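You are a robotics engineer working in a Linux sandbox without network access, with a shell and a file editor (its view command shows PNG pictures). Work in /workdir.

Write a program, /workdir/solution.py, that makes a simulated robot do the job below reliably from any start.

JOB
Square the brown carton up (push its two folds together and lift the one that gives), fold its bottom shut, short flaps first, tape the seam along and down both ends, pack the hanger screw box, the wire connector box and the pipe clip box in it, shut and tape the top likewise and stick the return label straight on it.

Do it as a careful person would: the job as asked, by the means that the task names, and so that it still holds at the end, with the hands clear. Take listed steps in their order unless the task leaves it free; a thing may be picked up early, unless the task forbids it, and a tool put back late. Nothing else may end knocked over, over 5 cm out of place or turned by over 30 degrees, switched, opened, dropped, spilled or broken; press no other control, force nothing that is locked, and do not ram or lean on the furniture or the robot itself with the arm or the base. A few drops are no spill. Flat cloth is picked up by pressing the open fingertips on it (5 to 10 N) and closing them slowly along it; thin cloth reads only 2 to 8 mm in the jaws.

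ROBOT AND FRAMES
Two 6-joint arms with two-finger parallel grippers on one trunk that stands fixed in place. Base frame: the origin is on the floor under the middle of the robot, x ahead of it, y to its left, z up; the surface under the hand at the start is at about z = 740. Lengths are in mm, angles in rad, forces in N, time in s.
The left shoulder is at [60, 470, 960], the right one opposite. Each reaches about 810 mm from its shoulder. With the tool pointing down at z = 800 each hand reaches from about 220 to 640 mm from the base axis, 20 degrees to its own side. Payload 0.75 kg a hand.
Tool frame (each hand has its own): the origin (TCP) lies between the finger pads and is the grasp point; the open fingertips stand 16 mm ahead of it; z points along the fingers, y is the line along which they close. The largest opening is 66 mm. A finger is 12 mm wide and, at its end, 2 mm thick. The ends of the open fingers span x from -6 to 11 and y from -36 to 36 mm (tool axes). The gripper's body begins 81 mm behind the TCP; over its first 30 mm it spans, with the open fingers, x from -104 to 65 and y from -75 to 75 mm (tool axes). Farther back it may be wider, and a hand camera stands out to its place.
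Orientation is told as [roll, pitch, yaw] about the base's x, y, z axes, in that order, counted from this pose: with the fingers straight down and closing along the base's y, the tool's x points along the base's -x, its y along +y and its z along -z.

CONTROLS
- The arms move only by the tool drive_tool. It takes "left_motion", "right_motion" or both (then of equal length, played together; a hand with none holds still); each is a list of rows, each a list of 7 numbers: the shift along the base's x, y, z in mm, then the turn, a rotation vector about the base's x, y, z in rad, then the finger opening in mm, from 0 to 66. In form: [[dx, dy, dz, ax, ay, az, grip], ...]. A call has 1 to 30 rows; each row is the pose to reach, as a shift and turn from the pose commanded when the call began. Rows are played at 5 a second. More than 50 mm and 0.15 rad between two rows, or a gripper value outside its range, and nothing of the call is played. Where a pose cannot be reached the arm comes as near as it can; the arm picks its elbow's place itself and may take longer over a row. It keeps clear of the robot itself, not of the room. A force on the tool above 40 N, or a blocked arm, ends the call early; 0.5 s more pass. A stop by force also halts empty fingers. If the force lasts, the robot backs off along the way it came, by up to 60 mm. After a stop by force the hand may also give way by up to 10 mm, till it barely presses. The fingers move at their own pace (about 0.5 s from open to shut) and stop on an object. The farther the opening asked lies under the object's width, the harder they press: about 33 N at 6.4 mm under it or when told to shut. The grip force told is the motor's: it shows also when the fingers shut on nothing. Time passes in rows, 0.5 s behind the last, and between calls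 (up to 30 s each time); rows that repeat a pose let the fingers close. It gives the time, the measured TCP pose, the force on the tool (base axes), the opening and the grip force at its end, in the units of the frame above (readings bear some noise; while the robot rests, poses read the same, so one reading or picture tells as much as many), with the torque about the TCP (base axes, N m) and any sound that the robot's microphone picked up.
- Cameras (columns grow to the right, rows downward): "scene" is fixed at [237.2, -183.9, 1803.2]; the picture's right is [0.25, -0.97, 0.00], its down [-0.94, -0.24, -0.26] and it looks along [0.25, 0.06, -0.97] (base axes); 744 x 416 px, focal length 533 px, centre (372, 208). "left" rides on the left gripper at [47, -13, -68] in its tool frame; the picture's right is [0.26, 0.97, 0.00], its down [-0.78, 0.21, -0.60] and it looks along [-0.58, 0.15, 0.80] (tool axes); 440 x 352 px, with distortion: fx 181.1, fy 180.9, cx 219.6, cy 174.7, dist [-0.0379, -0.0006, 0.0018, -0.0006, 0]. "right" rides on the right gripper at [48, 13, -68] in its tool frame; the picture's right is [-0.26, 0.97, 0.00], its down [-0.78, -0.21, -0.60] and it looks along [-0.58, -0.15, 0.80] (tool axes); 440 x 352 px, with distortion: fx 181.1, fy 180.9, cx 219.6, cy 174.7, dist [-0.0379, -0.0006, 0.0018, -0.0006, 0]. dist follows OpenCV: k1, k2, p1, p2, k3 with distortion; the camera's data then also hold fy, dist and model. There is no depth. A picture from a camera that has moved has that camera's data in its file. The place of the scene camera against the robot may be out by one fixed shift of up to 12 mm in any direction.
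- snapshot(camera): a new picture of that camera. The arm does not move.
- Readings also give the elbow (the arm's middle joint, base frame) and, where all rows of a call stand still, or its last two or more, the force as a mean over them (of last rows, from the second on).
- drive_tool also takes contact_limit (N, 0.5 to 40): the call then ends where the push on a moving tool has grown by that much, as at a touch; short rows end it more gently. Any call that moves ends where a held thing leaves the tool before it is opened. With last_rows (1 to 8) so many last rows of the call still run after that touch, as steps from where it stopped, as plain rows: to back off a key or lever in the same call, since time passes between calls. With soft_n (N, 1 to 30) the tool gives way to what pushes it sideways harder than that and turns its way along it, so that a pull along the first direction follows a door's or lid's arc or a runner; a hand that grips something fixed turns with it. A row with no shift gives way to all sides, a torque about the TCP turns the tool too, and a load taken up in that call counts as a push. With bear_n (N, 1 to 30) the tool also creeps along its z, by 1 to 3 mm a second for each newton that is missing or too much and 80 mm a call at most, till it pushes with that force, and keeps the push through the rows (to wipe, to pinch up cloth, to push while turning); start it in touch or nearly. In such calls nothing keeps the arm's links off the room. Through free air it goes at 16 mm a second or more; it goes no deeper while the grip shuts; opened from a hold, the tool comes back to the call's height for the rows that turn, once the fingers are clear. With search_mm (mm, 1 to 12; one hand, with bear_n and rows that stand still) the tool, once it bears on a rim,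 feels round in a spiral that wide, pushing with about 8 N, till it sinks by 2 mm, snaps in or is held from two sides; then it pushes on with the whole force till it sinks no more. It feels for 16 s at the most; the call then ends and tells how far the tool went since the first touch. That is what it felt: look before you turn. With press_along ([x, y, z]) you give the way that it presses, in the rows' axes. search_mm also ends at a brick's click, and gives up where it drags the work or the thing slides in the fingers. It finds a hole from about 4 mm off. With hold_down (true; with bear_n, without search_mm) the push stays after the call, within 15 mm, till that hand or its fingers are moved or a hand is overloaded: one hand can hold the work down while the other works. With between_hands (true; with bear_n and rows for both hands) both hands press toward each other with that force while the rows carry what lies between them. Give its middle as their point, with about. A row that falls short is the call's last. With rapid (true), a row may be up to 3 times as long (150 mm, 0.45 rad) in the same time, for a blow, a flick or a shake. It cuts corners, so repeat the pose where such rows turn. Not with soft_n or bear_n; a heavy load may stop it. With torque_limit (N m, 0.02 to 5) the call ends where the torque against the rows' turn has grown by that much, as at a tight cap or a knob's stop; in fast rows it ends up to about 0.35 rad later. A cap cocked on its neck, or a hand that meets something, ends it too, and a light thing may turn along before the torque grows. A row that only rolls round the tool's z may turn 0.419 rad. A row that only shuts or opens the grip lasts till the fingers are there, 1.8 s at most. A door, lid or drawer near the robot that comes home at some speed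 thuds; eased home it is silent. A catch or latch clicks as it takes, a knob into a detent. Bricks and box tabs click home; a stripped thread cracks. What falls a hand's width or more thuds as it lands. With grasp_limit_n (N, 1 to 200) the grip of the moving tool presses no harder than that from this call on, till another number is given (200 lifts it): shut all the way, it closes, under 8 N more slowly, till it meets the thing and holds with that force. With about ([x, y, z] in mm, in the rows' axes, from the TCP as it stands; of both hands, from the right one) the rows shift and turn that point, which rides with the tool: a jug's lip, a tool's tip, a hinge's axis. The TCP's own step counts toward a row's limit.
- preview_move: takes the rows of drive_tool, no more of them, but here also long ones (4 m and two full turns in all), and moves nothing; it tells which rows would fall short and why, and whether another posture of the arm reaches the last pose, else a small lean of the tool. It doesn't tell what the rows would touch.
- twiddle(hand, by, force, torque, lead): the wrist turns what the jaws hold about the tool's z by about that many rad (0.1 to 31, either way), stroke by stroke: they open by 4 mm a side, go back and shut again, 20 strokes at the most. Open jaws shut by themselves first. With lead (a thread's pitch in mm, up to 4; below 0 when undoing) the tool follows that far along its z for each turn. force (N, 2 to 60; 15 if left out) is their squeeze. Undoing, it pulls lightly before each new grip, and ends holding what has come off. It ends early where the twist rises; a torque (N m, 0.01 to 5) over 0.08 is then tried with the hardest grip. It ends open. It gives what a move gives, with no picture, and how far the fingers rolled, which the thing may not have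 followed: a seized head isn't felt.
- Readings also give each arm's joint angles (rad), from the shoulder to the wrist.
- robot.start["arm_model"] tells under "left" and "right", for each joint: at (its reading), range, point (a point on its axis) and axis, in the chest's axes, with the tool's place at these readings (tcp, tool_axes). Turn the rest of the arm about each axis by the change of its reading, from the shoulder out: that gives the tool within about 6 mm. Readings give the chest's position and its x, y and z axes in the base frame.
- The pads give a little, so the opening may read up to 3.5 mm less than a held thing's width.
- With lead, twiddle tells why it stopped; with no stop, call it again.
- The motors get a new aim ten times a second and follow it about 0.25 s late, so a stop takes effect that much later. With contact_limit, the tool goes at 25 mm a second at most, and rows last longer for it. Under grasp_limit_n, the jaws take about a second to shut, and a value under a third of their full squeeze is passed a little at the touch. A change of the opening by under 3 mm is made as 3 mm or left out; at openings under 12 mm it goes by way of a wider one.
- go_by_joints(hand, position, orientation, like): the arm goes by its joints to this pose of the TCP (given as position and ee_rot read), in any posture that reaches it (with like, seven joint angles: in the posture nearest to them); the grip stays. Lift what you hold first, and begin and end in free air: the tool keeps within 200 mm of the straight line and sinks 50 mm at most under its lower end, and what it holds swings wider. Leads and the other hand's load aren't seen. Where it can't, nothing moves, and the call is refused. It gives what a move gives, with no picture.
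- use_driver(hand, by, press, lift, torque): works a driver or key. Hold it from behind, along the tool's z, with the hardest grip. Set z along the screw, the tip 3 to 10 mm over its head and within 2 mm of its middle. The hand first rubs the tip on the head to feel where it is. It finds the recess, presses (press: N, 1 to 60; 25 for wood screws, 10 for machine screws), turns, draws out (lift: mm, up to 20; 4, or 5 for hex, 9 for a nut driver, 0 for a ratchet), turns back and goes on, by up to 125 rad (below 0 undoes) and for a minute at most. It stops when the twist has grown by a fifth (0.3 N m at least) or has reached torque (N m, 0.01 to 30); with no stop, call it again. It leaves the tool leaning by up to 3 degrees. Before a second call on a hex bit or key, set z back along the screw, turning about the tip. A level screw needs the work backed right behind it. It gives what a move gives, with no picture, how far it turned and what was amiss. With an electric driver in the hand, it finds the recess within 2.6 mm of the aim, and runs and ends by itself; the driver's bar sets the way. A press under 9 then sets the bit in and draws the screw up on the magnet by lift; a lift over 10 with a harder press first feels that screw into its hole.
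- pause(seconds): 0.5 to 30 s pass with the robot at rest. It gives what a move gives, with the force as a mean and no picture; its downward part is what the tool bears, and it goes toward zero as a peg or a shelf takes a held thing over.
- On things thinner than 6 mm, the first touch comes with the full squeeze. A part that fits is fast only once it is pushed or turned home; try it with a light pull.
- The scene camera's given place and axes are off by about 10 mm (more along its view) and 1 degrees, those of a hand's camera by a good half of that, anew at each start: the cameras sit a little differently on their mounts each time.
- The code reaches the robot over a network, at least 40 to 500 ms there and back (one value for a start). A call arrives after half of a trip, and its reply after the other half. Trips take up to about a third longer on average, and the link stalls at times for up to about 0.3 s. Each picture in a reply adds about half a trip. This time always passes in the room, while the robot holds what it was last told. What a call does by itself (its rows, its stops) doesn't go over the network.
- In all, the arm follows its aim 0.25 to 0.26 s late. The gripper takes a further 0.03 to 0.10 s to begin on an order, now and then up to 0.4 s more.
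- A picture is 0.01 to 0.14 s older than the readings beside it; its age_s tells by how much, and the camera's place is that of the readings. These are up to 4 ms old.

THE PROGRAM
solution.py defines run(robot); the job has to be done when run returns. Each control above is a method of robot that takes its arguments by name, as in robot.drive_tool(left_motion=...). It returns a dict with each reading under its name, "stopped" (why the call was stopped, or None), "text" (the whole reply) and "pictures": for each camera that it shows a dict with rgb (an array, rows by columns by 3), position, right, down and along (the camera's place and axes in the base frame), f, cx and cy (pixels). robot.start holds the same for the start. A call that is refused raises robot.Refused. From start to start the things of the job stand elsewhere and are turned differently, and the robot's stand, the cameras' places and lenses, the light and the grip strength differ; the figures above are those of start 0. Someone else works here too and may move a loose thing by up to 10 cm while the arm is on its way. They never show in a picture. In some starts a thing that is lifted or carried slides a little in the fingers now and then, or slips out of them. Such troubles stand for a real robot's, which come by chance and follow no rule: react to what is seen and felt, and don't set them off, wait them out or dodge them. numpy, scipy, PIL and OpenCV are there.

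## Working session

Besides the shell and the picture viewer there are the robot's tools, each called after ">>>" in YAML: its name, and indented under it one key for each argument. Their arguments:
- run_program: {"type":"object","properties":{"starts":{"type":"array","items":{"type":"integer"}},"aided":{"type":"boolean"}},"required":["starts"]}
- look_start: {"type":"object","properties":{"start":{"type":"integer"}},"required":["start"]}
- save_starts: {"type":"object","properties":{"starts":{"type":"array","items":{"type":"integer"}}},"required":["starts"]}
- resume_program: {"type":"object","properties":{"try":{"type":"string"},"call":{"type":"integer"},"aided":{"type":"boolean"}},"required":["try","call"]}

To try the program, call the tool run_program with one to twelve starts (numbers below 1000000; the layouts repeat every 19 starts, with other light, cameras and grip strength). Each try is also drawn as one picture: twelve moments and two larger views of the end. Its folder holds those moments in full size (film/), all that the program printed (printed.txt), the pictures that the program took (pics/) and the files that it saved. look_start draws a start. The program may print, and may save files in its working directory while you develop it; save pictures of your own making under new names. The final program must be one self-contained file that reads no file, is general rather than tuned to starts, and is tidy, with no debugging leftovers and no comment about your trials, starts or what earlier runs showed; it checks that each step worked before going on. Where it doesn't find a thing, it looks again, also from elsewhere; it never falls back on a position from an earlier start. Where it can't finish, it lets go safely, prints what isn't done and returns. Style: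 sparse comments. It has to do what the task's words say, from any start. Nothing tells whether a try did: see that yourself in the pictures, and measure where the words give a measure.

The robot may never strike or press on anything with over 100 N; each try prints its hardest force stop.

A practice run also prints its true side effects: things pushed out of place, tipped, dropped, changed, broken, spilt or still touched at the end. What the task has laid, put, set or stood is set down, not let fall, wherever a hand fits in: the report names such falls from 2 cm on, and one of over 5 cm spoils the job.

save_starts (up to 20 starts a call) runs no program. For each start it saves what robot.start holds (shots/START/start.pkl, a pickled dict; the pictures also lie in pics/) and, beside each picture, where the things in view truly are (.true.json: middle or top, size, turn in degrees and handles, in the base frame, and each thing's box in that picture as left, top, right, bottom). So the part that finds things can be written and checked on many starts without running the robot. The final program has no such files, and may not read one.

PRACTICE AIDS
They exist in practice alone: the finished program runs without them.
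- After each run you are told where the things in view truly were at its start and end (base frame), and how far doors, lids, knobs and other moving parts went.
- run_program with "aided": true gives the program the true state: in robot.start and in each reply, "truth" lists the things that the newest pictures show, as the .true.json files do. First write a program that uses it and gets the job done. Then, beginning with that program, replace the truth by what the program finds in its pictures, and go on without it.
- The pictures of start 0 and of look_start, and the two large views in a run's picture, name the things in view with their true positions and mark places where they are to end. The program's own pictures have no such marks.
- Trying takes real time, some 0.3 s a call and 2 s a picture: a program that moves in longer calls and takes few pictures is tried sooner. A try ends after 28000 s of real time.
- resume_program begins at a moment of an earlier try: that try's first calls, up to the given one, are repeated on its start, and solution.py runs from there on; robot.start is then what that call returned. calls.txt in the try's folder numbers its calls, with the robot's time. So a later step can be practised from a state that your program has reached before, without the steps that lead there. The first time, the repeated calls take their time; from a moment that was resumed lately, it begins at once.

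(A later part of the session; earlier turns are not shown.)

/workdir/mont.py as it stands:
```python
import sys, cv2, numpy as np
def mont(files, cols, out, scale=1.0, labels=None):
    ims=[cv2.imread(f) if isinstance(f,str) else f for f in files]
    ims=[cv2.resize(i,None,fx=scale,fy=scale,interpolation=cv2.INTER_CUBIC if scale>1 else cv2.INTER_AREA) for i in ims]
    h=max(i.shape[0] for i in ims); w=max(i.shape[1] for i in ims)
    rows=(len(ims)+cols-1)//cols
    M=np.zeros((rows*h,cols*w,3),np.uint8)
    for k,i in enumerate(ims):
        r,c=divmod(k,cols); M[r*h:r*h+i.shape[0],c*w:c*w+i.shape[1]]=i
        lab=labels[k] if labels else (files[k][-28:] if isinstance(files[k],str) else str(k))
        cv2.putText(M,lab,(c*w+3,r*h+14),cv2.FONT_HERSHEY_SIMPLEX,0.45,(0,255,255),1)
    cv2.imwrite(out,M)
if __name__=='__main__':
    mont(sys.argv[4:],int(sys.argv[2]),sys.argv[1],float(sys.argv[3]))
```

```bash
cd /workdir && cat runs/160_start1037/printed.txt | head -30; sed -n 185,250p runs/160_start1037/calls.txt | cut -c1-220; ls runs/160_start1037/pics | head -60 | tr '\n' ' '
```

```text
Trouble: the carton is not where it stood.
Trouble: the carton is not where it stood.
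Trouble: the carton is not where it stood.
Trouble: the carton is not where it stood.
Trouble: the carton is not where it stood.
Trouble: the carton is not where it stood.
Trouble: the carton is not where it stood.
Trouble: the carton is not where it stood.
Trouble: the carton is not where it stood.
Trouble: the carton is not where it stood.
Trouble: the carton is not where it stood.
Trouble: the carton is not where it stood.
Not done: shut and tape its bottom; turn it over; open its top; pack the wire connector box; pack the pipe clip box; pack the hanger screw box; shut and tape its top; stick the label on.
185 336.5 s snapshot
186 338.9 s drive_tool
187 341.1 s drive_tool
188 343.3 s drive_tool
189 348.8 s drive_tool
190 349.6 s go_by_joints
191 350.5 s go_by_joints
192 350.6 s snapshot
193 355.1 s drive_tool
194 356.1 s drive_tool
195 357.0 s drive_tool
196 357.8 s drive_tool
197 359.1 s drive_tool
198 360.1 s drive_tool
199 361.3 s drive_tool
200 362.3 s drive_tool
201 363.4 s drive_tool
202 364.6 s drive_tool
203 365.8 s drive_tool
204 367.0 s drive_tool
205 368.2 s drive_tool
206 369.4 s drive_tool
207 370.8 s drive_tool
208 372.4 s drive_tool
209 373.8 s drive_tool
210 375.0 s drive_tool
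211 376.6 s pause
212 378.8 s drive_tool
213 380.2 s drive_tool
214 383.9 s drive_tool
215 384.8 s go_by_joints
216 385.8 s go_by_joints
217 385.9 s snapshot
218 387.7 s drive_tool
219 388.5 s drive_tool
220 389.4 s go_by_joints
221 390.2 s go_by_joints
222 390.4 s snapshot
223 392.2 s drive_tool
224 393.0 s drive_tool
225 393.9 s go_by_joints
226 394.7 s go_by_joints
227 394.9 s snapshot
228 396.6 s drive_tool
229 397.7 s drive_tool
230 398.5 s go_by_joints
231 399.4 s go_by_joints
232 399.5 s snapshot
233 401.4 s drive_tool
234 402.2 s drive_tool
235 403.0 s go_by_joints
236 403.9 s go_by_joints
237 404.0 s snapshot
238 405.9 s drive_tool
239 406.7 s drive_tool
240 407.6 s go_by_joints
241 408.4 s go_by_joints
242 408.6 s snapshot
243 410.3 s drive_tool
244 411.4 s drive_tool
245 412.2 s go_by_joints
246 413.1 s go_by_joints
247 413.2 s snapshot
248 415.0 s drive_tool
249 415.9 s drive_tool
250 416.7 s go_by_joints
000_left.json 000_left.png 000_right.json 000_right.png 000_scene.json 000_scene.png 002_scene.json 002_scene.png 003_left.json 003_left.png 004_right.json 004_right.png 006_left.json 006_left.png 007_right.json 007_right.png 010_left.json 010_left.png 011_right.json 011_right.png 013_left.json 013_left.png 014_right.json 014_right.png 017_left.json 017_left.png 018_right.json 018_right.png 021_left.json 021_left.png 022_right.json 022_right.png 024_scene.json 024_scene.png 026_left.json 026_left.png 028_scene.json 028_scene.png 029_scene.json 029_scene.png 032_left.json 032_left.png 036_right.json 036_right.png 040_left.json 040_left.png 044_left.json 044_left.png 048_right.json 048_right.png 052_left.json 052_left.png 068_left.json 068_left.png 087_left.json 087_left.png 105_scene.json 105_scene.png 107_scene.json 107_scene.png 
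```

```bash
cd /workdir && ls runs/160_start1037/pics | grep png | tr '\n' ' '; P=runs/160_start1037/pics; python3 mont.py v/a.png 2 1 runs/160_start1042/pics/030_scene.png runs/160_start1042/pics/034_left.png $(ls $P/1[6-9]*_scene.png $P/2[01]*_scene.png | tail -6); sed -n 500,590p src/c_core.py; sed -n 10,75p src/c_eyes.py
```

```text
000_left.png 000_right.png 000_scene.png 002_scene.png 003_left.png 004_right.png 006_left.png 007_right.png 010_left.png 011_right.png 013_left.png 014_right.png 017_left.png 018_right.png 021_left.png 022_right.png 024_scene.png 026_left.png 028_scene.png 029_scene.png 032_left.png 036_right.png 040_left.png 044_left.png 048_right.png 052_left.png 068_left.png 087_left.png 105_scene.png 107_scene.png 111_scene.png 113_scene.png 115_scene.png 119_scene.png 121_scene.png 125_scene.png 127_scene.png 129_scene.png 133_scene.png 137_scene.png 173_scene.png 190_scene.png 197_scene.png 198_scene.png 208_scene.png 210_scene.png 217_scene.png 243_scene.png 248_scene.png 253_scene.png 258_scene.png 263_scene.png 268_scene.png 273_scene.png 278_scene.png 283_scene.png 288_scene.png 293_scene.png 298_scene.png     views, spots, fits = [paint_view(view) for view in views], [], []
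    for view in views:
        _, _, stats, middles = cv2.connectedComponentsWithStats(np.uint8(view.maps[RED] > .3))
        spots += [(view, middles[i]) for i in 1 + np.argsort(-stats[1:, 4])[:3] if stats[i, 4] > 80]
        # The dark fingers may hide any of it.
        light = view.tones()[0]
        view.maps *= cv2.erode(np.uint8(light > np.percentile(light, 85) - 1.75), np.ones((3, 3)))
    for rest, (_, height) in enumerate(GUN_RESTS):
        def score(x):
            return sum(view.score(gun_faces(view, *lying_gun(*x, rest))) for view in views)

        places = [view.on_level(spot, TABLE + height) for view, spot in spots]
        seeds = [max(((*p[:2], az) for az in range(0, 360, 12)), key=score) for p in places if 200 < p[0] < 850 and p[1] < 200]
        fits += [(*maximise(score, np.add(seed, (0, 0, half)), (15, 15, 6), 10, 24), rest)
                 for seed in sorted(seeds, key=score)[-2:] for half in (0, 180)]
    log('   fallen', [(round(fit), I(x), rest) for fit, x, rest in sorted(fits, key=lambda fit: -fit[0])[::3]])
    fit, x, rest = max(fits, key=lambda fit: fit[0], default=(0, 0, 0))
    return lying_gun(*x, rest) if fit > 1000 else None


def taped(scene, close, k, side):
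    """Whether tape runs from the seam's middle down one end: it changes the top's colour and reddens the wall."""
    points = np.array([[k.at(side * e, f, TOP_FACE) for f in (-42, -38, -34, -15, -11, -7, 7, 11, 15, 34, 38, 42)] for e in range(0, 116, 10)])
    change = np.zeros(len(points))
    for view in scene, close:
        tones = view.sample(view.tones(1.2).transpose(1, 2, 0).copy(), points)
        left, on, right = np.median(tones[:, :3], 1), np.median(tones[:, 3:9], 1), np.median(tones[:, 9:], 1)
        seen = np.min([np.linalg.norm((on - beside) * (.5, 1, 1), axis=1) for beside in (left, right)], 0)
        change = np.maximum(change, (tones[..., 0].min(1) > 3) * seen)
    points = np.array([[k.at(side * (LENGTH / 2 + CARD), f, TOP_FACE - down) for f in range(-46, 46)] for down in range(9, 41)])
    bands = close.sample(close.rgb, points).reshape(4, 8, -1, 3)
    left, on, right = (np.log(bands[:, :, a:b].mean((1, 2)) + 2) @ (1, -1, 0) for a, b in ((0, 14), (31, 61), (78, 92)))
    log('   tape', side, np.rint(100 * change).astype(int), np.rint(100 * (on - np.maximum(left, right))).astype(int))
    bare = np.r_[change < .09, on - np.maximum(left, right) < .04]
    return not np.any(bare[1:] & bare[:-1]) and not bare[len(change)]


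def find_edges(scene, close):
    """The table's near edge (x) and left edge (y); the hand's picture fills in where the other ends or is hidden."""
    points = ground()
    x, y = points[0, :, 0], points[:, 0, 1]
    middle = (abs(points[..., 0] - 460) < 120) & (abs(points[..., 1] - 80) < 150)

    def wood_in(view):
        light, red, yellow = (view.sample(tone, points) for tone in view.tones(1.))
        warm = red + yellow
        return np.uint8((warm > .5 * np.percentile(warm[middle], 85)) & (light > np.percentile(light[middle], 70) - .6))

    wood = wood_in(scene) | cv2.erode(wood_in(close), disc(4))
    edge = x[np.cumsum(.35 - wood[(y > -150) & (y < 200)].mean(0)).argmax()]
    return edge, y[np.cumsum((wood[:, (x > edge + 15) & (x < edge + 300)].mean(1) - .3) * (y > 0)).argmax()]


def hanging_gun(hand, pose, lean, along, across, aside):
    """The gun's frame in a hand: it swings between the fingertips by lean, and its handle's middle lies off them."""
    p, R = pose
    u, v = sin(lean) * R[:, 0] + cos(lean) * R[:, 2], -SIDE[hand] * R[:, 1]
    axes = np.stack([u, v, np.cross(u, v)], 1)
    return p + TIP * R[:, 2] + axes @ vec(along, across, aside), axes


def fit_hanging(views, hand, pose, guess):
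    middle = hanging_gun(hand, pose, *guess)
    views = [paint_view(view.facing(middle[0] + 100 * middle[1][:, 0], 480, 1.8)) for view in views]

    def score(x):
        frame = hanging_gun(hand, pose, *x)
        return sum(view.score(gun_faces(view, *frame)) for view in views) - 12 * np.sum(((x - guess) / (8, 5, 5, 4)) ** 2)

    x = max((maximise(score, guess + (d, 0, 0, 0), (5, 5, 5, 3), 10, 24) for d in (-14, 0, 14)), key=lambda fit: fit[0])[1]
    share = max(view.share(gun_faces(view, *hanging_gun(hand, pose, *x))) for view in views)
    log('   held share', '%.2f' % share, x)
    return x if share > .1 else None


def handle_distance(view, pose):
    """How far from the right hand's camera the gun hangs in the fingers, from the width of its handle."""
    p, R = pose
    _, red, yellow = view.tones()
    points = p + TIP * R[:, 2] - np.arange(5, 26, 5)[:, None, None] * Z + np.arange(-45, 45, .25)[:, None] * R[:, 1]
    width = np.median((view.sample(red - yellow, points) > .3).sum(1)) / 4
    return norm((view.eye - p - TIP * R[:, 2])[:2]) * 22 / max(width, 10)
    """Finds the things and keeps track of them."""

    def __init__(self, robot):
        super().__init__(robot)
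        self.camera = self.edges = self.label = None
        self.hiders = [h for h in HANDS if SIDE[h] * robot.start['pictures']['scene']['position'][1] > 620]
        self.boxes, self.flaps, self.wall_angle, self.skew = {}, dict.fromkeys(FLAPS, 0), 2, 0

    def view(self, camera):
        """A calibrated picture; a resting arm swings out of the way of a scene camera that looks from its side."""
        hiding = [h for h in self.hiders if camera == 'scene' and norm(self.cmd[h][0] - HOME[h][0]) < 50]
        for h in hiding:
            self.travel({h: ASIDE[h]})
        view = View.of(self.call('snapshot', camera=camera)['pictures'][camera])
        for h in hiding:
            self.home(h)
        if self.camera is None:
            return view
        if camera == 'scene':
            return view.moved(self.camera[:3], self.camera[3:])
        return view.carried(self.reading(camera), self.pose(camera), self.errors[camera][6:])

    def calibrate(self):
        self.jaws.update(left=66, right=66)
        self.home()
        scene, shots = self.view('scene'), {h: [(self.view(h), self.reading(h))] for h in HANDS}
        for *tips, az, tilt, roll in LOOKS:
            self.travel({h: tip_at(vec(*tip), aim(-SIDE[h] * az, tilt, SIDE[h] * roll)) for h, tip in zip(HANDS, tips)})
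            for h in HANDS:
                shots[h].append((self.view(h), self.reading(h)))
        self.home()
        x, y, az, _ = find_flat(scene, scene.blank())[1]
        points, flat = ground(), Thing(Thing((x, y, TABLE), az).at(-83), az, (408, 274, 9))
        points[..., 2] += 9 * (flat.distance(points) == 0)
        self.camera, self.errors = calibrate(scene, shots, points)
        self.cmd = {h: self.as_true(h, self.cmd[h]) for h in HANDS}

    def survey(self):
        if self.camera is None:
            self.calibrate()
        scene = self.view('scene')
        self.edges = self.edges or find_edges(scene, self.look_down(vec(400, 220, TABLE)))
        fit, (x, y, az, _) = find_flat(scene, scene.blank())
        if fit < LEAST_FIT:
            raise Failed('the carton is not to be seen')
        self.carton, self.empty = Thing((x, y, TABLE + CARD), az), scene.blank()
        self.remember(scene, lying_faces(scene, x, y, az, 2), True)
        self.see_label()
        self.see_boxes(*BOXES)
        self.see_gun()
        self.home()

    def remember(self, scene, faces, first=False):
        """Keep a picture of the table without the carton; later, only lit wood is added to it."""
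        old, new = self.empty.tones(1.), scene.tones(1.)
        better = bare_wood(new) & (~bare_wood(old) | (new[0] > old[0] + .06))
        take = (cv2.dilate(scene.paint(faces), disc(5)) == 0) & (better | first)
        self.empty.rgb[take] = scene.rgb[take]

    def on_table(self, p):
        return (p[..., 0] > self.edges[0] - 15) & (p[..., 0] < FAR_LIMIT) & (p[..., 1] < self.edges[1] + 20)

    def look_down(self, spot):
        """A picture of a spot on the table from the nearer hand, which then leaves again."""
        hand, tilt = HANDS[int(spot[1] < -60)], np.interp(spot[0], (380, 620), (0, 25))
        self.jaws[hand] = 66
```

View /workdir/v/a.png

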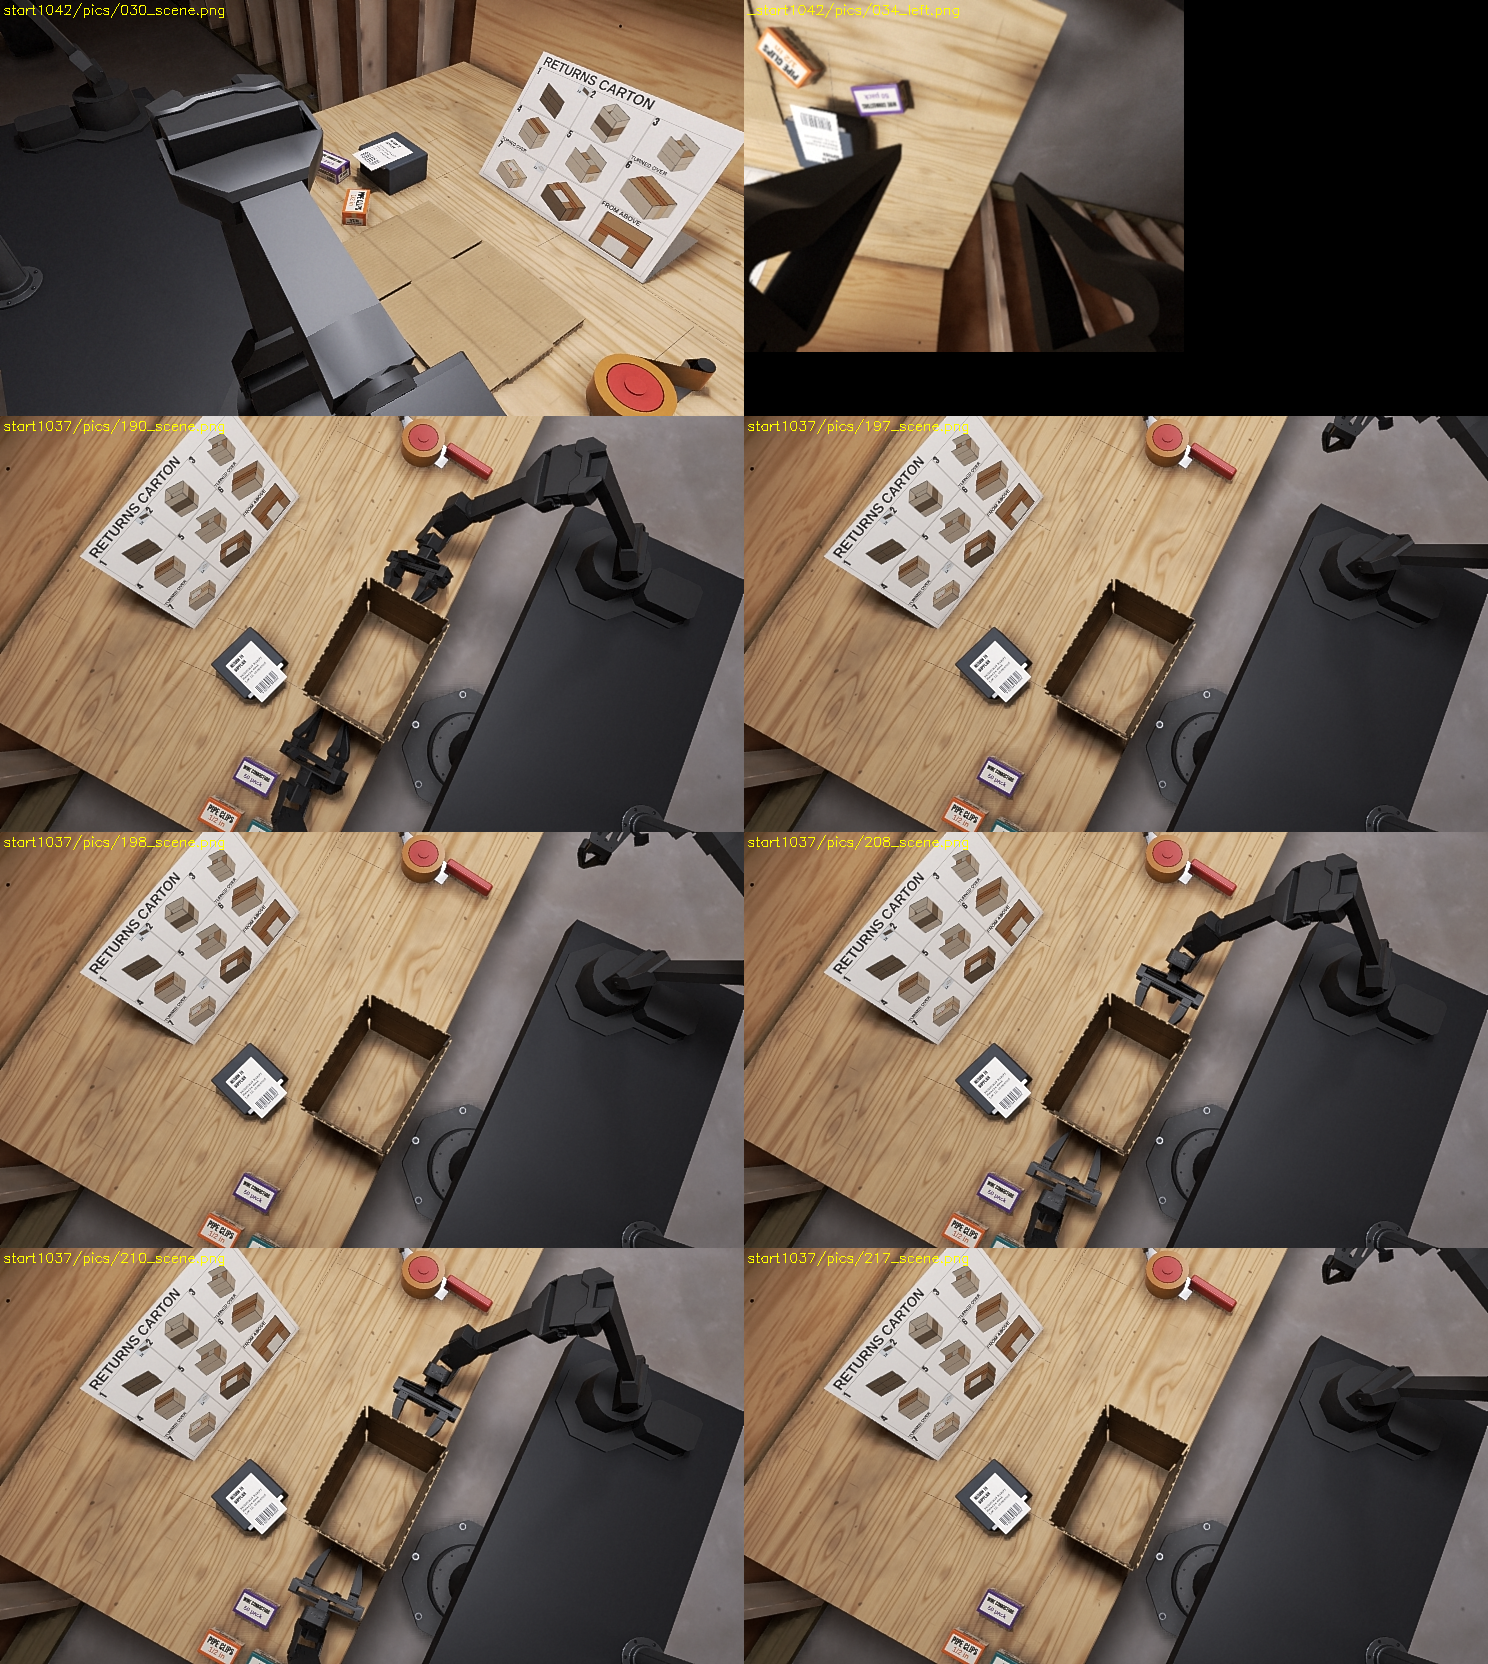

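```bash
cd /workdir && grep -n "    def " src/d_steps.py | tr '\n' ' '; cat src/e_run.py; sed -n 75,135p src/c_eyes.py; ls runs/160_start1037
```

```text
11:    def __init__(self, robot): 19:    def withdraw(self, **ways): 25:    def persist(self, step, *args): 38:    def give_up(self): 46:    def holds(self, hand): 49:    def check_load(self): 54:    def release(self): 73:    def obstacles(self, *but): 78:    def box_grasp(self, hand, name, packing=False, box=None): 98:    def pick_box(self, hand, name, packing=0): 128:    def put_box(self, hand, name, place): 147:    def free_spot(self, name, cost, awkward=lambda box: 0): 166:    def work_gap(self, box): 170:    def parking(self, box): 175:    def footprint(self): 179:    def shove(self, name): 206:    def park(self, name): 208:        def handover(box): 211:        def awkward(box): 229:    def make_room(self): 239:    def clear_table(self): 250:    def drag_flat(self, k, goal, e): 271:    def better_place(self, k, gain): 275:        def cost(place): 278:        def room(place): 291:    def stops(self, k): 293:        def poses(skew, roll): 297:        def awkward(way): 305:    def expect_lying(self, k, tolerance): 309:    def lift_fold(self, k, angle, stop, force): 342:    def on_wall(self, hinge, angle, radius): 346:    def overbend(self, R): 369:    def square(self): 387:    def lifting_spot(self, k): 399:    def carry(self, hold, goal, roll, place): 411:        def grasp(h, style, c, az, t, gap=0): 419:        def strain(h, style): 427:        def span(): 430:        def squeeze(ways, force=10, **options): 436:        def follow(stations, step): 489:    def place_for(self, height): 493:    def stand_up(self): 500:    def turn_over(self): 506:    def slide(self, place): 513:    def line_up(self, *free): 515:        def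 excess(k): 529:    def fold_short(self): 537:        def at(h, a): 566:    def pinch_flap(self, flap): 576:    def swing_flap(self, flap, along=68): 583:        def at(a): 604:    def hold_flap(self, flap): 613:    def straddle(self, side): 632:    def shut(self): 659:    def seal(self): 687:    def spread_flap(self): 695:        def at(a): 713:    def pack_box(self, name): 732:        def at(e, f, z): 755:    def hover_over_gun(self): 766:    def grip_gun(self, along): 772:    def raise_gun(self, p, R, ahead): 778:    def take_gun(self): 789:    def come_to(self, p, R): 795:    def tip_gun_over(self, origin, axes): 797:        def at(style, roll, up=0): 801:        def awkward(style): 815:    def pick_up_gun(self, origin, axes): 818:        def grasp(lean, roll, back=0): 822:        def awkward(way): 842:    def fetch_gun(self): 860:    def let_hang(self, hand, along, *cameras): 870:    def gun_pose(self, hand, place, slope): 885:    def roller(self, hand, pose=None): 889:    def lay_strip(self, hand): 893:        def roll(*stations, step=8): 900:        def hover(along, up, slope): 963:    def pass_gun(self, giver, taker): 1004:    def hold_carton(self, hand): 1012:    def let_go(self, hand): 1017:    def put_gun_back(self): 1030:        def at(slope, lean): 1047:    def slide_gun(self, place): 1059:    def tape(self, bare): 1088:    def take_label(self, hand, skew, roll): 1104:    def lay_label(self, hand, grasp): 1110:        def tips(e, up): 1155:    def dab_label(self, label): 1172:    def stick_label(self): 1201:    def steps(self): def run(robot):
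    job = Job(robot)
    steps = job.steps()
    for i, (_, *step) in enumerate(steps):
        if not job.persist(*step):
            job.give_up()
            print('Not done: ' + '; '.join(words for words, *_ in steps[i:]) + '.')
            return
    print('The carton is packed, taped and labelled.' + ' The tape gun is not back in its place.' * job.gun_lost)
        self.jaws[hand] = 66
        self.travel({hand: (level(spot - (20 + 5 * tilt) * X, 1040), aim(0, tilt))})
        view = self.view(hand)
        self.home(hand)
        return view

    def label_in(self, view, within):
        """The label on its feeder, no farther than that from where it was last seen."""
        return find_label(view, lambda p: self.on_table(p) & (not self.label or np.linalg.norm(p - self.label.c, axis=-1) < within))

    def see_label(self):
        for spot in None, (570, 40), (570, -100):
            label = find_label(self.look_down(vec(*spot, TABLE)), self.on_table) if spot else self.label_in(self.view('scene'), 220)
            if label:
                self.label, self.feeder = label, Thing(level(label.at(14), TABLE), label.az, FEEDER)
                return label
        raise Failed('the label is not to be seen')

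    def box_in(self, view, name, centre, span, others):
        return find_box(view, name, centre, span,
                        lambda p: self.on_table(p) & np.all([t.distance(p) > 12 for t in (self.feeder, *others)], 0))

    def see_boxes(self, *names):
        """Look over the whole table; where glare washes a colour out, a hand looks again from close by."""
        found, view, tried = dict.fromkeys(names, (0, None)), self.view('scene'), []
        sweep = [vec(x, y, TABLE) for x in (320, 500) for y in (-130, 90, 310)]
        while view:
            for name in sorted(names, key=TINTS.get):
                others = [box for other, (share, box) in found.items() if other != name and share > SURE_BOX]
                others += [box for other, box in self.boxes.items() if other not in names]
                if found[name][0] <= SURE_BOX:
                    found[name] = max(found[name], self.box_in(view, name, vec(450, 80, TABLE), 860, others), key=lambda fit: fit[0])
            unsure = [box.c for share, box in found.values() if share <= SURE_BOX and box]
            spots = [p for p in unsure + sweep if all(norm(p - q) > 70 for q in tried)]
            tried += spots[:1]
            view = spots and min(share for share, _ in found.values()) <= SURE_BOX and self.look_down(spots[0])
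        for name, (share, box) in found.items():
            if share < LEAST_BOX:
                raise Failed(f'the {name} is not to be seen')
            self.boxes[name] = box

    def see_box(self, hand, name):
        others = [box for other, box in self.boxes.items() if other != name]
        share, box = self.box_in(self.view(hand), name, self.boxes[name].c, 400, others)
        there = share > (LEAST_BOX if norm(box.c - self.boxes[name].c) < 20 else SURE_BOX)
        if there:
            self.boxes[name] = box
        else:
            self.shift(hand, 100 * Z)
            self.home(hand)
            self.see_boxes(*self.boxes)
        return there

    def see_gun(self):
        self.jaws['right'] = 66
        for y in -640, -500, -780:
            self.travel({'right': (vec(340, y, 1040), aim(0, 12))})
            gun = find_gun(self.view('right'))
            if gun:
                self.gun = gun
                return gun
calls.txt
film
film.png
pics
printed.txt
solution.py
```

```bash
cd /workdir && sed -n 19,45p src/d_steps.py; sed -n 395,660p src/d_steps.py; grep -n "def see_standing" -A32 src/c_eyes.py; P=runs/160_start1037; ls $P/film; python3 mont.py v/a.png 2 1 $P/pics/137_scene.png $P/pics/173_scene.png $P/pics/217_scene.png $P/pics/243_scene.png $(ls $P/film/* | sed -n '9,12p')
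```

```text
    def withdraw(self, **ways):
        """Take hands off the work and out of the picture."""
        self.sync(*ways)
        self.go({h: within_reach(h, self.cmd[h][0] + by, self.cmd[h][1]) for h, by in ways.items()}, step=25)
        self.home(*ways)

    def persist(self, step, *args):
        """Every step begins with a look, so after a mishap the hands let go and it is done again."""
        for self.attempt in range(12):
            try:
                if self.attempt:
                    self.release()
                step(*args)
                return True
            except Exception as trouble:
                print(f'Trouble: {trouble}.')
                log('' if isinstance(trouble, Failed) else __import__('traceback').format_exc()[-700:])
        return False

    def give_up(self):
        """Let go of everything; what cannot be put back in its place is set down where it is."""
        if not self.persist(self.release):
            for hand in self.load:
                self.press(hand, 8, tries=8)
                self.grip(hand, 66)
                self.shift(hand, 100 * Z)

                + .1 * np.linalg.norm(centres - k.c, axis=1))
        log('lifting', I(k.c), I(centres[cost.argmin()]), reach[cost.argmin()], gap[cost.argmin()])
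        return centres[cost.argmin()]

    def carry(self, hold, goal, roll, place):
        """Take the carton between the fingertips at hold, roll it about its length and stand it at place."""
        top = max(hold.c[2], goal.c[2]) + 95
        spot = self.lifting_spot(hold) if roll == 90 else hold.c
        # Squeezing, the arms give way forward; and the carton comes down well clear of what stands behind its place.
        goal = Thing(goal.c - (11 if roll < 180 else 17) * X, goal.az)
        clear = goal.c - np.clip(45 - zone_gaps(place.c[None], place.az, [FOOT], outlines([self.feeder]))[0], 0, 32) * X
        middle = level((spot + clear) / 2 - 8 * X, top)
        over = [(level(spot, top), hold.az, 0)]
        over += [(middle, (hold.az + goal.az) / 2, t) for t in np.linspace(0, 1, 2 + int(roll // 45))]
        down = [(c, goal.az, 1) for c in (level(clear, top), clear + 34 * Z, goal.c + 24 * Z, goal.c + 18 * Z)]

        def grasp(h, style, c, az, t, gap=0):
            twist, steep = style
            tilt = np.interp(c[2] if roll else hold.c[2], (811, 823, 845), (72, 76, 90))
            if steep:
                tilt = min(tilt, np.interp(c[2] if roll else 0, (top - 70, top), (58, 90)))
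            R = aim(az + 90 + 90 * SIDE[h], tilt, twist - SIDE[h] * roll * t)
            return tip_at(c + SIDE[h] * (LENGTH / 2 + CARD + gap) * heading(az), R)

        def strain(h, style):
            ends = [[(k.c + up * Z, k.az, t, gap) for up, gap in ((150, 60), (30, 60), (0, 30), (0, 0))] for t, k in enumerate((hold, goal))]
            poses = [grasp(h, style, *s) for s in ends[0] + over * (roll > 0) + ends[1][::-1]]
            q = np.array([joints(h, *pose)[5] for pose in poses])
            gap = min(hand_gap(*pose, self.obstacles() + [TOP] + [PLATFORM] * (not roll)) for pose in poses)
            wrist = abs(q).max() + 40 * max(0, abs(q).max() - 2.75) + 4 * abs(np.diff(q)).max() + (not roll) * style[0] / 70
            return wrist + .1 * max(0, 35 - gap) + .4 * max(0, 20 - gap) + 3 * style[1]

        def span():
            return norm(self.tip('left') - self.tip('right'))

        def squeeze(ways, force=10, **options):
            done = self.go(ways, bear_n=force * (1 if self.boxes else 1.5), between_hands=True, **options)
            if span() < LENGTH - 25:
                raise Failed('the carton slipped from the hands')
            return done

        def follow(stations, step):
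            for _ in range(3):
                ways = {h: [grasp(h, base[h], *station) for station in stations] for h in HANDS}
                if squeeze(ways, step=step):
                    return
                stations = stations[np.argmin([row_count(self.cmd['left'], pose, 5, .03) for pose in ways['left']]):]

        # Until it is taped the carton shears between two points, so open fingers lie along its walls; they also steer it best.
        loose = roll < 180
        twists = [a for a in range(0, 360, 15) if not loose or abs(sin(a - roll)) < .55] if roll else [0, 180]
        base = {h: min(itertools.product(twists, (False, roll != 90)), key=lambda style: strain(h, style)) for h in HANDS}
        log('base', base)
        self.jaws.update(left=60 * loose, right=60 * loose)
        first = {h: grasp(h, base[h], hold.c - 5 * Z * (not loose), hold.az, 0, 24 + 6 * loose) for h in HANDS}
        self.travel({h: [grasp(h, base[h], hold.c + 150 * Z, hold.az, 0, 60), grasp(h, base[h], hold.c + 30 * Z, hold.az, 0, 35)]
                     for h in HANDS})
        self.go(first, step=15)
        self.settle(first, 5)
        self.go({h: (self.cmd[h][0] - SIDE[h] * 20 * hold.e, self.cmd[h][1]) for h in HANDS}, step=6)
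        for _ in range(4):
            before = span()
            squeeze(dict(self.cmd), rest=7)
            if before - span() < 2:
                break
        log('span', span(), [hold.local(self.tip(h)) for h in HANDS])
        for h in HANDS:
            self.cmd[h] = grasp(h, base[h], hold.c, hold.az, 0)[0], self.cmd[h][1]
        if roll:
            follow([(spot + 10 * Z, hold.az, 0), (spot + 25 * Z, hold.az, 0)], 6)
            # A stretched arm trails as it rises, which would shear the open carton.
            for height in np.linspace(spot[2] + 45, top, 3) if loose else ():
                squeeze({h: (self.cmd[h][0] + np.clip(height + 5 * SIDE[h] - self.tip(h)[2], 0, 55) * Z, self.cmd[h][1]) for h in HANDS}, step=9)
            follow(over[loose:], 9)
            self.flaps = dict.fromkeys(FLAPS, 0)
        self.carton = place
        follow(down if roll else [(goal.c + 8 * Z, goal.az, 1)], 10)
        along = -np.mean([goal.local(self.tip(h))[0] for h in HANDS])
        drop = np.mean([self.tip(h)[2] for h in HANDS]) - goal.c[2] + 6
        squeeze({h: [(self.cmd[h][0] + along * goal.e - t * drop * Z, self.cmd[h][1]) for t in (.3, 1)] for h in HANDS}, 8, step=6)
        for _ in range(2):
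            k = self.see_standing(hidden=True)
            placed = norm(k.c - place.c) < 10 and abs(k.az - place.az) < 4 and abs(self.skew) < 4
            if placed or max(abs(k.local(self.tip(h))[1]) for h in HANDS) > 40:
                break
            square = Thing(place.c, place.az + self.skew / 2)
            squeeze({h: (self.cmd[h][0] + square.at(SIDE[h] * LENGTH / 2) - k.at(SIDE[h] * LENGTH / 2), self.cmd[h][1])
                     for h in HANDS}, 8, step=5)
        squeeze(dict(self.cmd), 3, rest=3)
        # The lag of each arm is let out first, or the hand that leaves last would push the carton on.
        rest = {h: (level(self.pose(h)[0], self.cmd[h][0][2]), self.cmd[h][1]) for h in HANDS}
        self.go({h: [(p, R), (p + SIDE[h] * 50 * goal.e, R)] for h, (p, R) in rest.items()}, step=10)
        self.withdraw(**{h: SIDE[h] * 20 * goal.e + 160 * Z for h in HANDS})

    def place_for(self, height):
        place = plan_place(STAGES['bottom' if height == ON_FLAPS else 'top'], self.obstacles(), self.edges, self.carton)[1]
        return Thing(level(place.c, height), place.az)

    def stand_up(self):
        if self.carton.c[2] != ON_FLAPS:
            self.square()
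            k, place = self.carton, self.place_for(ON_FLAPS)
            self.carry(Thing(k.at(-103 / np.tan(np.radians(self.wall_angle)), -17, 103), k.az), Thing(place.at(0, 18, 17), place.az), 90, place)
        self.see_standing()

    def turn_over(self):
        if self.carton.c[2] != ON_BOTTOM:
            k, place = self.see_standing(), self.place_for(ON_BOTTOM)
            self.carry(Thing(k.at(z=-18), k.az), Thing(place.at(z=18), place.az), 180, place)
        self.see_standing()

    def slide(self, place):
        k, up = self.carton, 30 if self.carton.c[2] == ON_BOTTOM else 17
        place = Thing(level(place.c, k.c[2]), place.az)
        self.carry(Thing(k.at(z=up), k.az), Thing(place.at(z=up), place.az), 0, place)
        log('SLIDE from', I(k.c), round(k.az), 'to', I(place.c), place.az)
        return self.see_standing()

    def line_up(self, *free):
        """Look at the standing carton and slide it back if it has left its place."""
        def excess(k):
            scene = STAGES['bottom' if k.c[2] == ON_FLAPS else 'top'], self.obstacles(), self.edges, k
            return place_costs(*scene, level(k.c, 0)[None], k.az)[0] - plan_place(*scene)[0] + (k.az - place.az) ** 2

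        k = self.see_standing(*free)
        place = self.place_for(k.c[2])
        log('excess', excess(k), I(place.c), place.az)
        if excess(k) > self.tolerated + 250:
            k = self.slide(place)
            self.tolerated = min(excess(k), 300)
        return k

    # ---- flaps

    def fold_short(self):
        """Fold both short flaps far in, as they spring back; one that lands on the boxes stays under the right hand."""
        k, angles = self.carton, dict(self.flaps)
        packed = k.c[2] == ON_BOTTOM
        skew = 0 if packed else self.skew - 1
        k = Thing(k.c, k.az + skew)
        self.jaws.update(left=56, right=26 if packed else 56)

        def at(h, a):
            a = max(a, angles[h] - 25)
            if packed and h == 'right':
                return tip_at(flap_point(k, h, 56, min(a, 96), 42, 4), aim(k.az, 48))
            R = aim(k.az + 90 + 90 * SIDE[h], np.interp(a, (85, 160), (27, -3)), 180)
            # Out of square the flaps would jam, so the fingers draw the ends in line as they begin to push.
            beside = 8 * packed + SIDE[h] * LENGTH / 2 * sin(skew) * np.interp(a, (-4, 12), (1, -.3))
            return tip_at(flap_point(k, h, np.interp(a, (60, 135), (62, 48)), a, beside, 4), R)

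        first = {h: at(h, -90) for h in HANDS}
        self.travel({h: (level(p + SIDE[h] * 45 * k.e, k.c[2] + 165), R) for h, (p, R) in first.items()})
        self.go(first)
        self.settle(first, 3)
        stations = [a for a in (-8, 0, 8, 16, 26, 38, 52, 68, 84, 102, 120, 138, 155, 168) if a > min(angles[h] for h in HANDS) - 20]
        self.track({h: [at(h, a) for a in stations] for h in HANDS}, step=6)
        if packed:
            self.sync('right')
            self.press('right', 18, hold_down=True)
        self.wait(1)
        done = HANDS[:1] if packed else HANDS
        self.go({h: [at(h, 130), at(h, 95), at(h, 70)] for h in done}, step=14)
        self.withdraw(**{h: 70 * Z + SIDE[h] * 50 * k.e for h in done})
        self.flaps.update(left=95, right=95)
        self.see_standing(*done)
        if packed and self.tip('right')[2] > k.c[2] + 70:
            self.flaps['right'] = 55
        if min(self.flaps[h] for h in HANDS) < 82:
            raise Failed('a short flap stands up')

    def pinch_flap(self, flap):
        """Anchor the carton by a standing flap."""
        self.jaws['right'] = 66
        p, R = tip_at(flap_point(self.carton, flap, 62, self.flaps[flap], 10, 0), aim(self.carton.az, 28))
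        self.travel({'right': (p + 70 * Z, R)})
        self.land('right', p, R)
        self.grip('right', 0)
        if p[0] > self.edges[0]:
            self.press('right', 8, tries=1, hold_down=True)

    def swing_flap(self, flap, along=68):
        """Push a long flap round its crease with the left fingertips and hold it down."""
        k, start = self.carton, self.flaps[flap]
        inward = k.f if flap == 'front' else -k.f
        R = aim(k.az + (180 if flap == 'front' else 192), 45)
        hinge = flap_point(k, flap, 0, 0, along, 0)

        def at(a):
            return hinge + np.interp(a, (10, 45, 90), (68, 61, 52)) * (sin(a) * inward + cos(a) * Z)

        self.jaws['left'] = 0
        p = tip_at(at(start - 25) if start > 0 else hinge + (FLAP * sin(start) - 29) * inward + 62 * cos(start) * Z, R)[0]
        self.travel({'left': within_reach('left', level(p, hinge[2] + 135), R)})
        self.land('left', p, R)
        for a in [a for a in (-15, 0, 14, 28, 42, 56, 70) if a > start - 10]:
            lead = (self.cmd['left'][0] - self.pose('left')[0]) @ inward
            if lead > 48:
                raise Failed(f'the {flap} flap is stuck')
            slack = max(0, lead - np.interp(a, (42, 70), (45, 12)))
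            self.shift('left', at(a) - self.tip('left') - slack * inward, step=6)
            log('    ', a, (self.tip('left') - hinge) @ np.stack([inward, Z], 1), lead)
        self.shift('left', at(86) + (68 - along) * k.e - self.tip('left'), step=8)
        self.press('left', 13, hold_down=True)
        log('    flap down', self.tip('left')[2] - hinge[2])
        if not -15 < self.tip('left')[2] - hinge[2] < 22:
            raise Failed(f'the {flap} flap would not go down')
        self.flaps[flap] = 90

    def hold_flap(self, flap):
        """The stiffer right arm holds the carton by a folded long flap."""
        k = self.carton
        self.jaws['right'] = 36
        p, R = tip_at(k.at(8, 46 if flap == 'back' else -46, 56), aim(k.az, 26, 0 if flap == 'back' else 180))
        self.travel({'right': within_reach('right', p + (115 if flap == 'back' else 80) * Z, R)})
        self.land('right', p + 12 * Z, R)
        self.press('right', 14, hold_down=True)

    def straddle(self, side):
        """Spread the left fingers over the seam, which frees the right hand; too low, a finger would catch in it."""
        k, low = self.carton, self.tip('left')[2]
        self.sync('left')
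        for rise in 16, 7, 7, 7, 7:
            if self.tip('left')[2] < low + 7:
                self.shift('left', rise * Z)
        self.jaws['left'] = 66
        self.shift('left', level(k.at(68, 8 * side) - self.tip('left'), 0), step=15, rest=3)
        for _ in range(3):
            across = k.local(self.tip('left'))[1]
            if abs(across) > 5:
                self.shift('left', -across * k.f, step=10)
        log('    straddle', self.tip('left')[2] - low)
        self.press('left', 10, hold_down=True)
        self.withdraw(right=100 * Z - 60 * k.e)
        if abs(self.see_standing('front', 'back', hidden=True).local(self.tip('left'))[1]) > 24:
            raise Failed('the fingers are beside the seam')

    def shut(self):
        """Fold all flaps, the short ones first; the left hand ends across the seam."""
        k = self.carton
        packed = k.c[2] == ON_BOTTOM
        first, last = ('front', 'back') if packed else ('back', 'front')
        if self.flaps[first] < 40:
            if packed or min(self.flaps[h] for h in HANDS) < 88:
                self.fold_short()
                self.mark('long')
            if not packed:
                self.pinch_flap(last)
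            self.swing_flap(first, -15 if packed else 68)
            self.sync('right')
            self.grip('right', 26 if packed else 66)
            self.shift('right', 65 * Z, step=20)
            self.glance()
            self.hold_flap(first)
            self.sync('left')
            self.shift('left', 130 * Z + 20 * k.e)
        else:
            self.hold_flap(first)
        self.swing_flap(last)
        self.straddle(-1 if packed else 1)
        if min(self.flaps.values()) < 76 and self.attempt < 3:
            raise Failed('a long flap stands up')
        self.flaps.update(front=90, back=90)

    def seal(self):
        """Shut the upper flaps and tape them, or do what is missing of that."""
173:    def see_standing(self, *free, hidden=False):
174-        scene, k = self.view('scene'), self.carton
175-        fit, x = fit_standing(scene, self.empty, k.c[2], vec(*k.c[:2], k.az, 0, *self.flaps.values()), free)
176-        log('fit', round(fit)) if fit < 1.5 * LEAST_FIT else 0
177-        shown = np.mean(scene.shows(Thing(k.at(z=TOP_FACE), k.az, (LENGTH, WIDTH, 0)).outline()))
178-        if fit < LEAST_FIT * (.3 if hidden else max(.3, shown)):
179-            raise Failed('the carton is not where it stood')
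180-        self.carton, self.skew = Thing((x[0], x[1], k.c[2]), x[2]), x[3]
181-        self.flaps.update({flap: angle for flap, angle in zip(FLAPS, x[4:]) if flap in free})
182-        self.remember(scene, standing_faces(scene, k.c[2], *x))
183-        return self.carton
184-
185-    def glance(self, hidden=True):
186-        """Look at the standing carton; where the arms hide it, it is taken to stand as it did."""
187-        try:
188-            return self.see_standing(hidden=hidden)
189-        except Failed:
190-            return self.carton
191-
192-    def views_of(self, spot, hand):
193-        """Pictures of a spot over the carton: the scene camera's if it shows it well from above, then one from a hand."""
194-        if not self.hiders:
195-            scene = self.view('scene')
196-            if scene.shows(spot, 50 * scene.focal / norm(spot - scene.eye)):
197-                yield scene
198-        R = aim(self.carton.az + 90 + 90 * SIDE[hand], 30)
199-        self.jaws[hand] = 66
200-        self.travel({hand: (spot - 160 * R[:, 2], R)})
201-        yield self.view(hand)
202-
203-    def see_held_label(self, hand, az):
204-        tip = self.tip(hand)
205-        fits = (fit_held_label(view, tip, az) for view in self.views_of(tip + 42 * heading(az) - 25 * Z, HANDS[hand == 'left']))
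00_0s.png
01_39s.png
02_92s.png
03_131s.png
04_179s.png
05_211s.png
06_302s.png
07_351s.png
08_395s.png
09_409s.png
10_427s.png
11_440s.png
```

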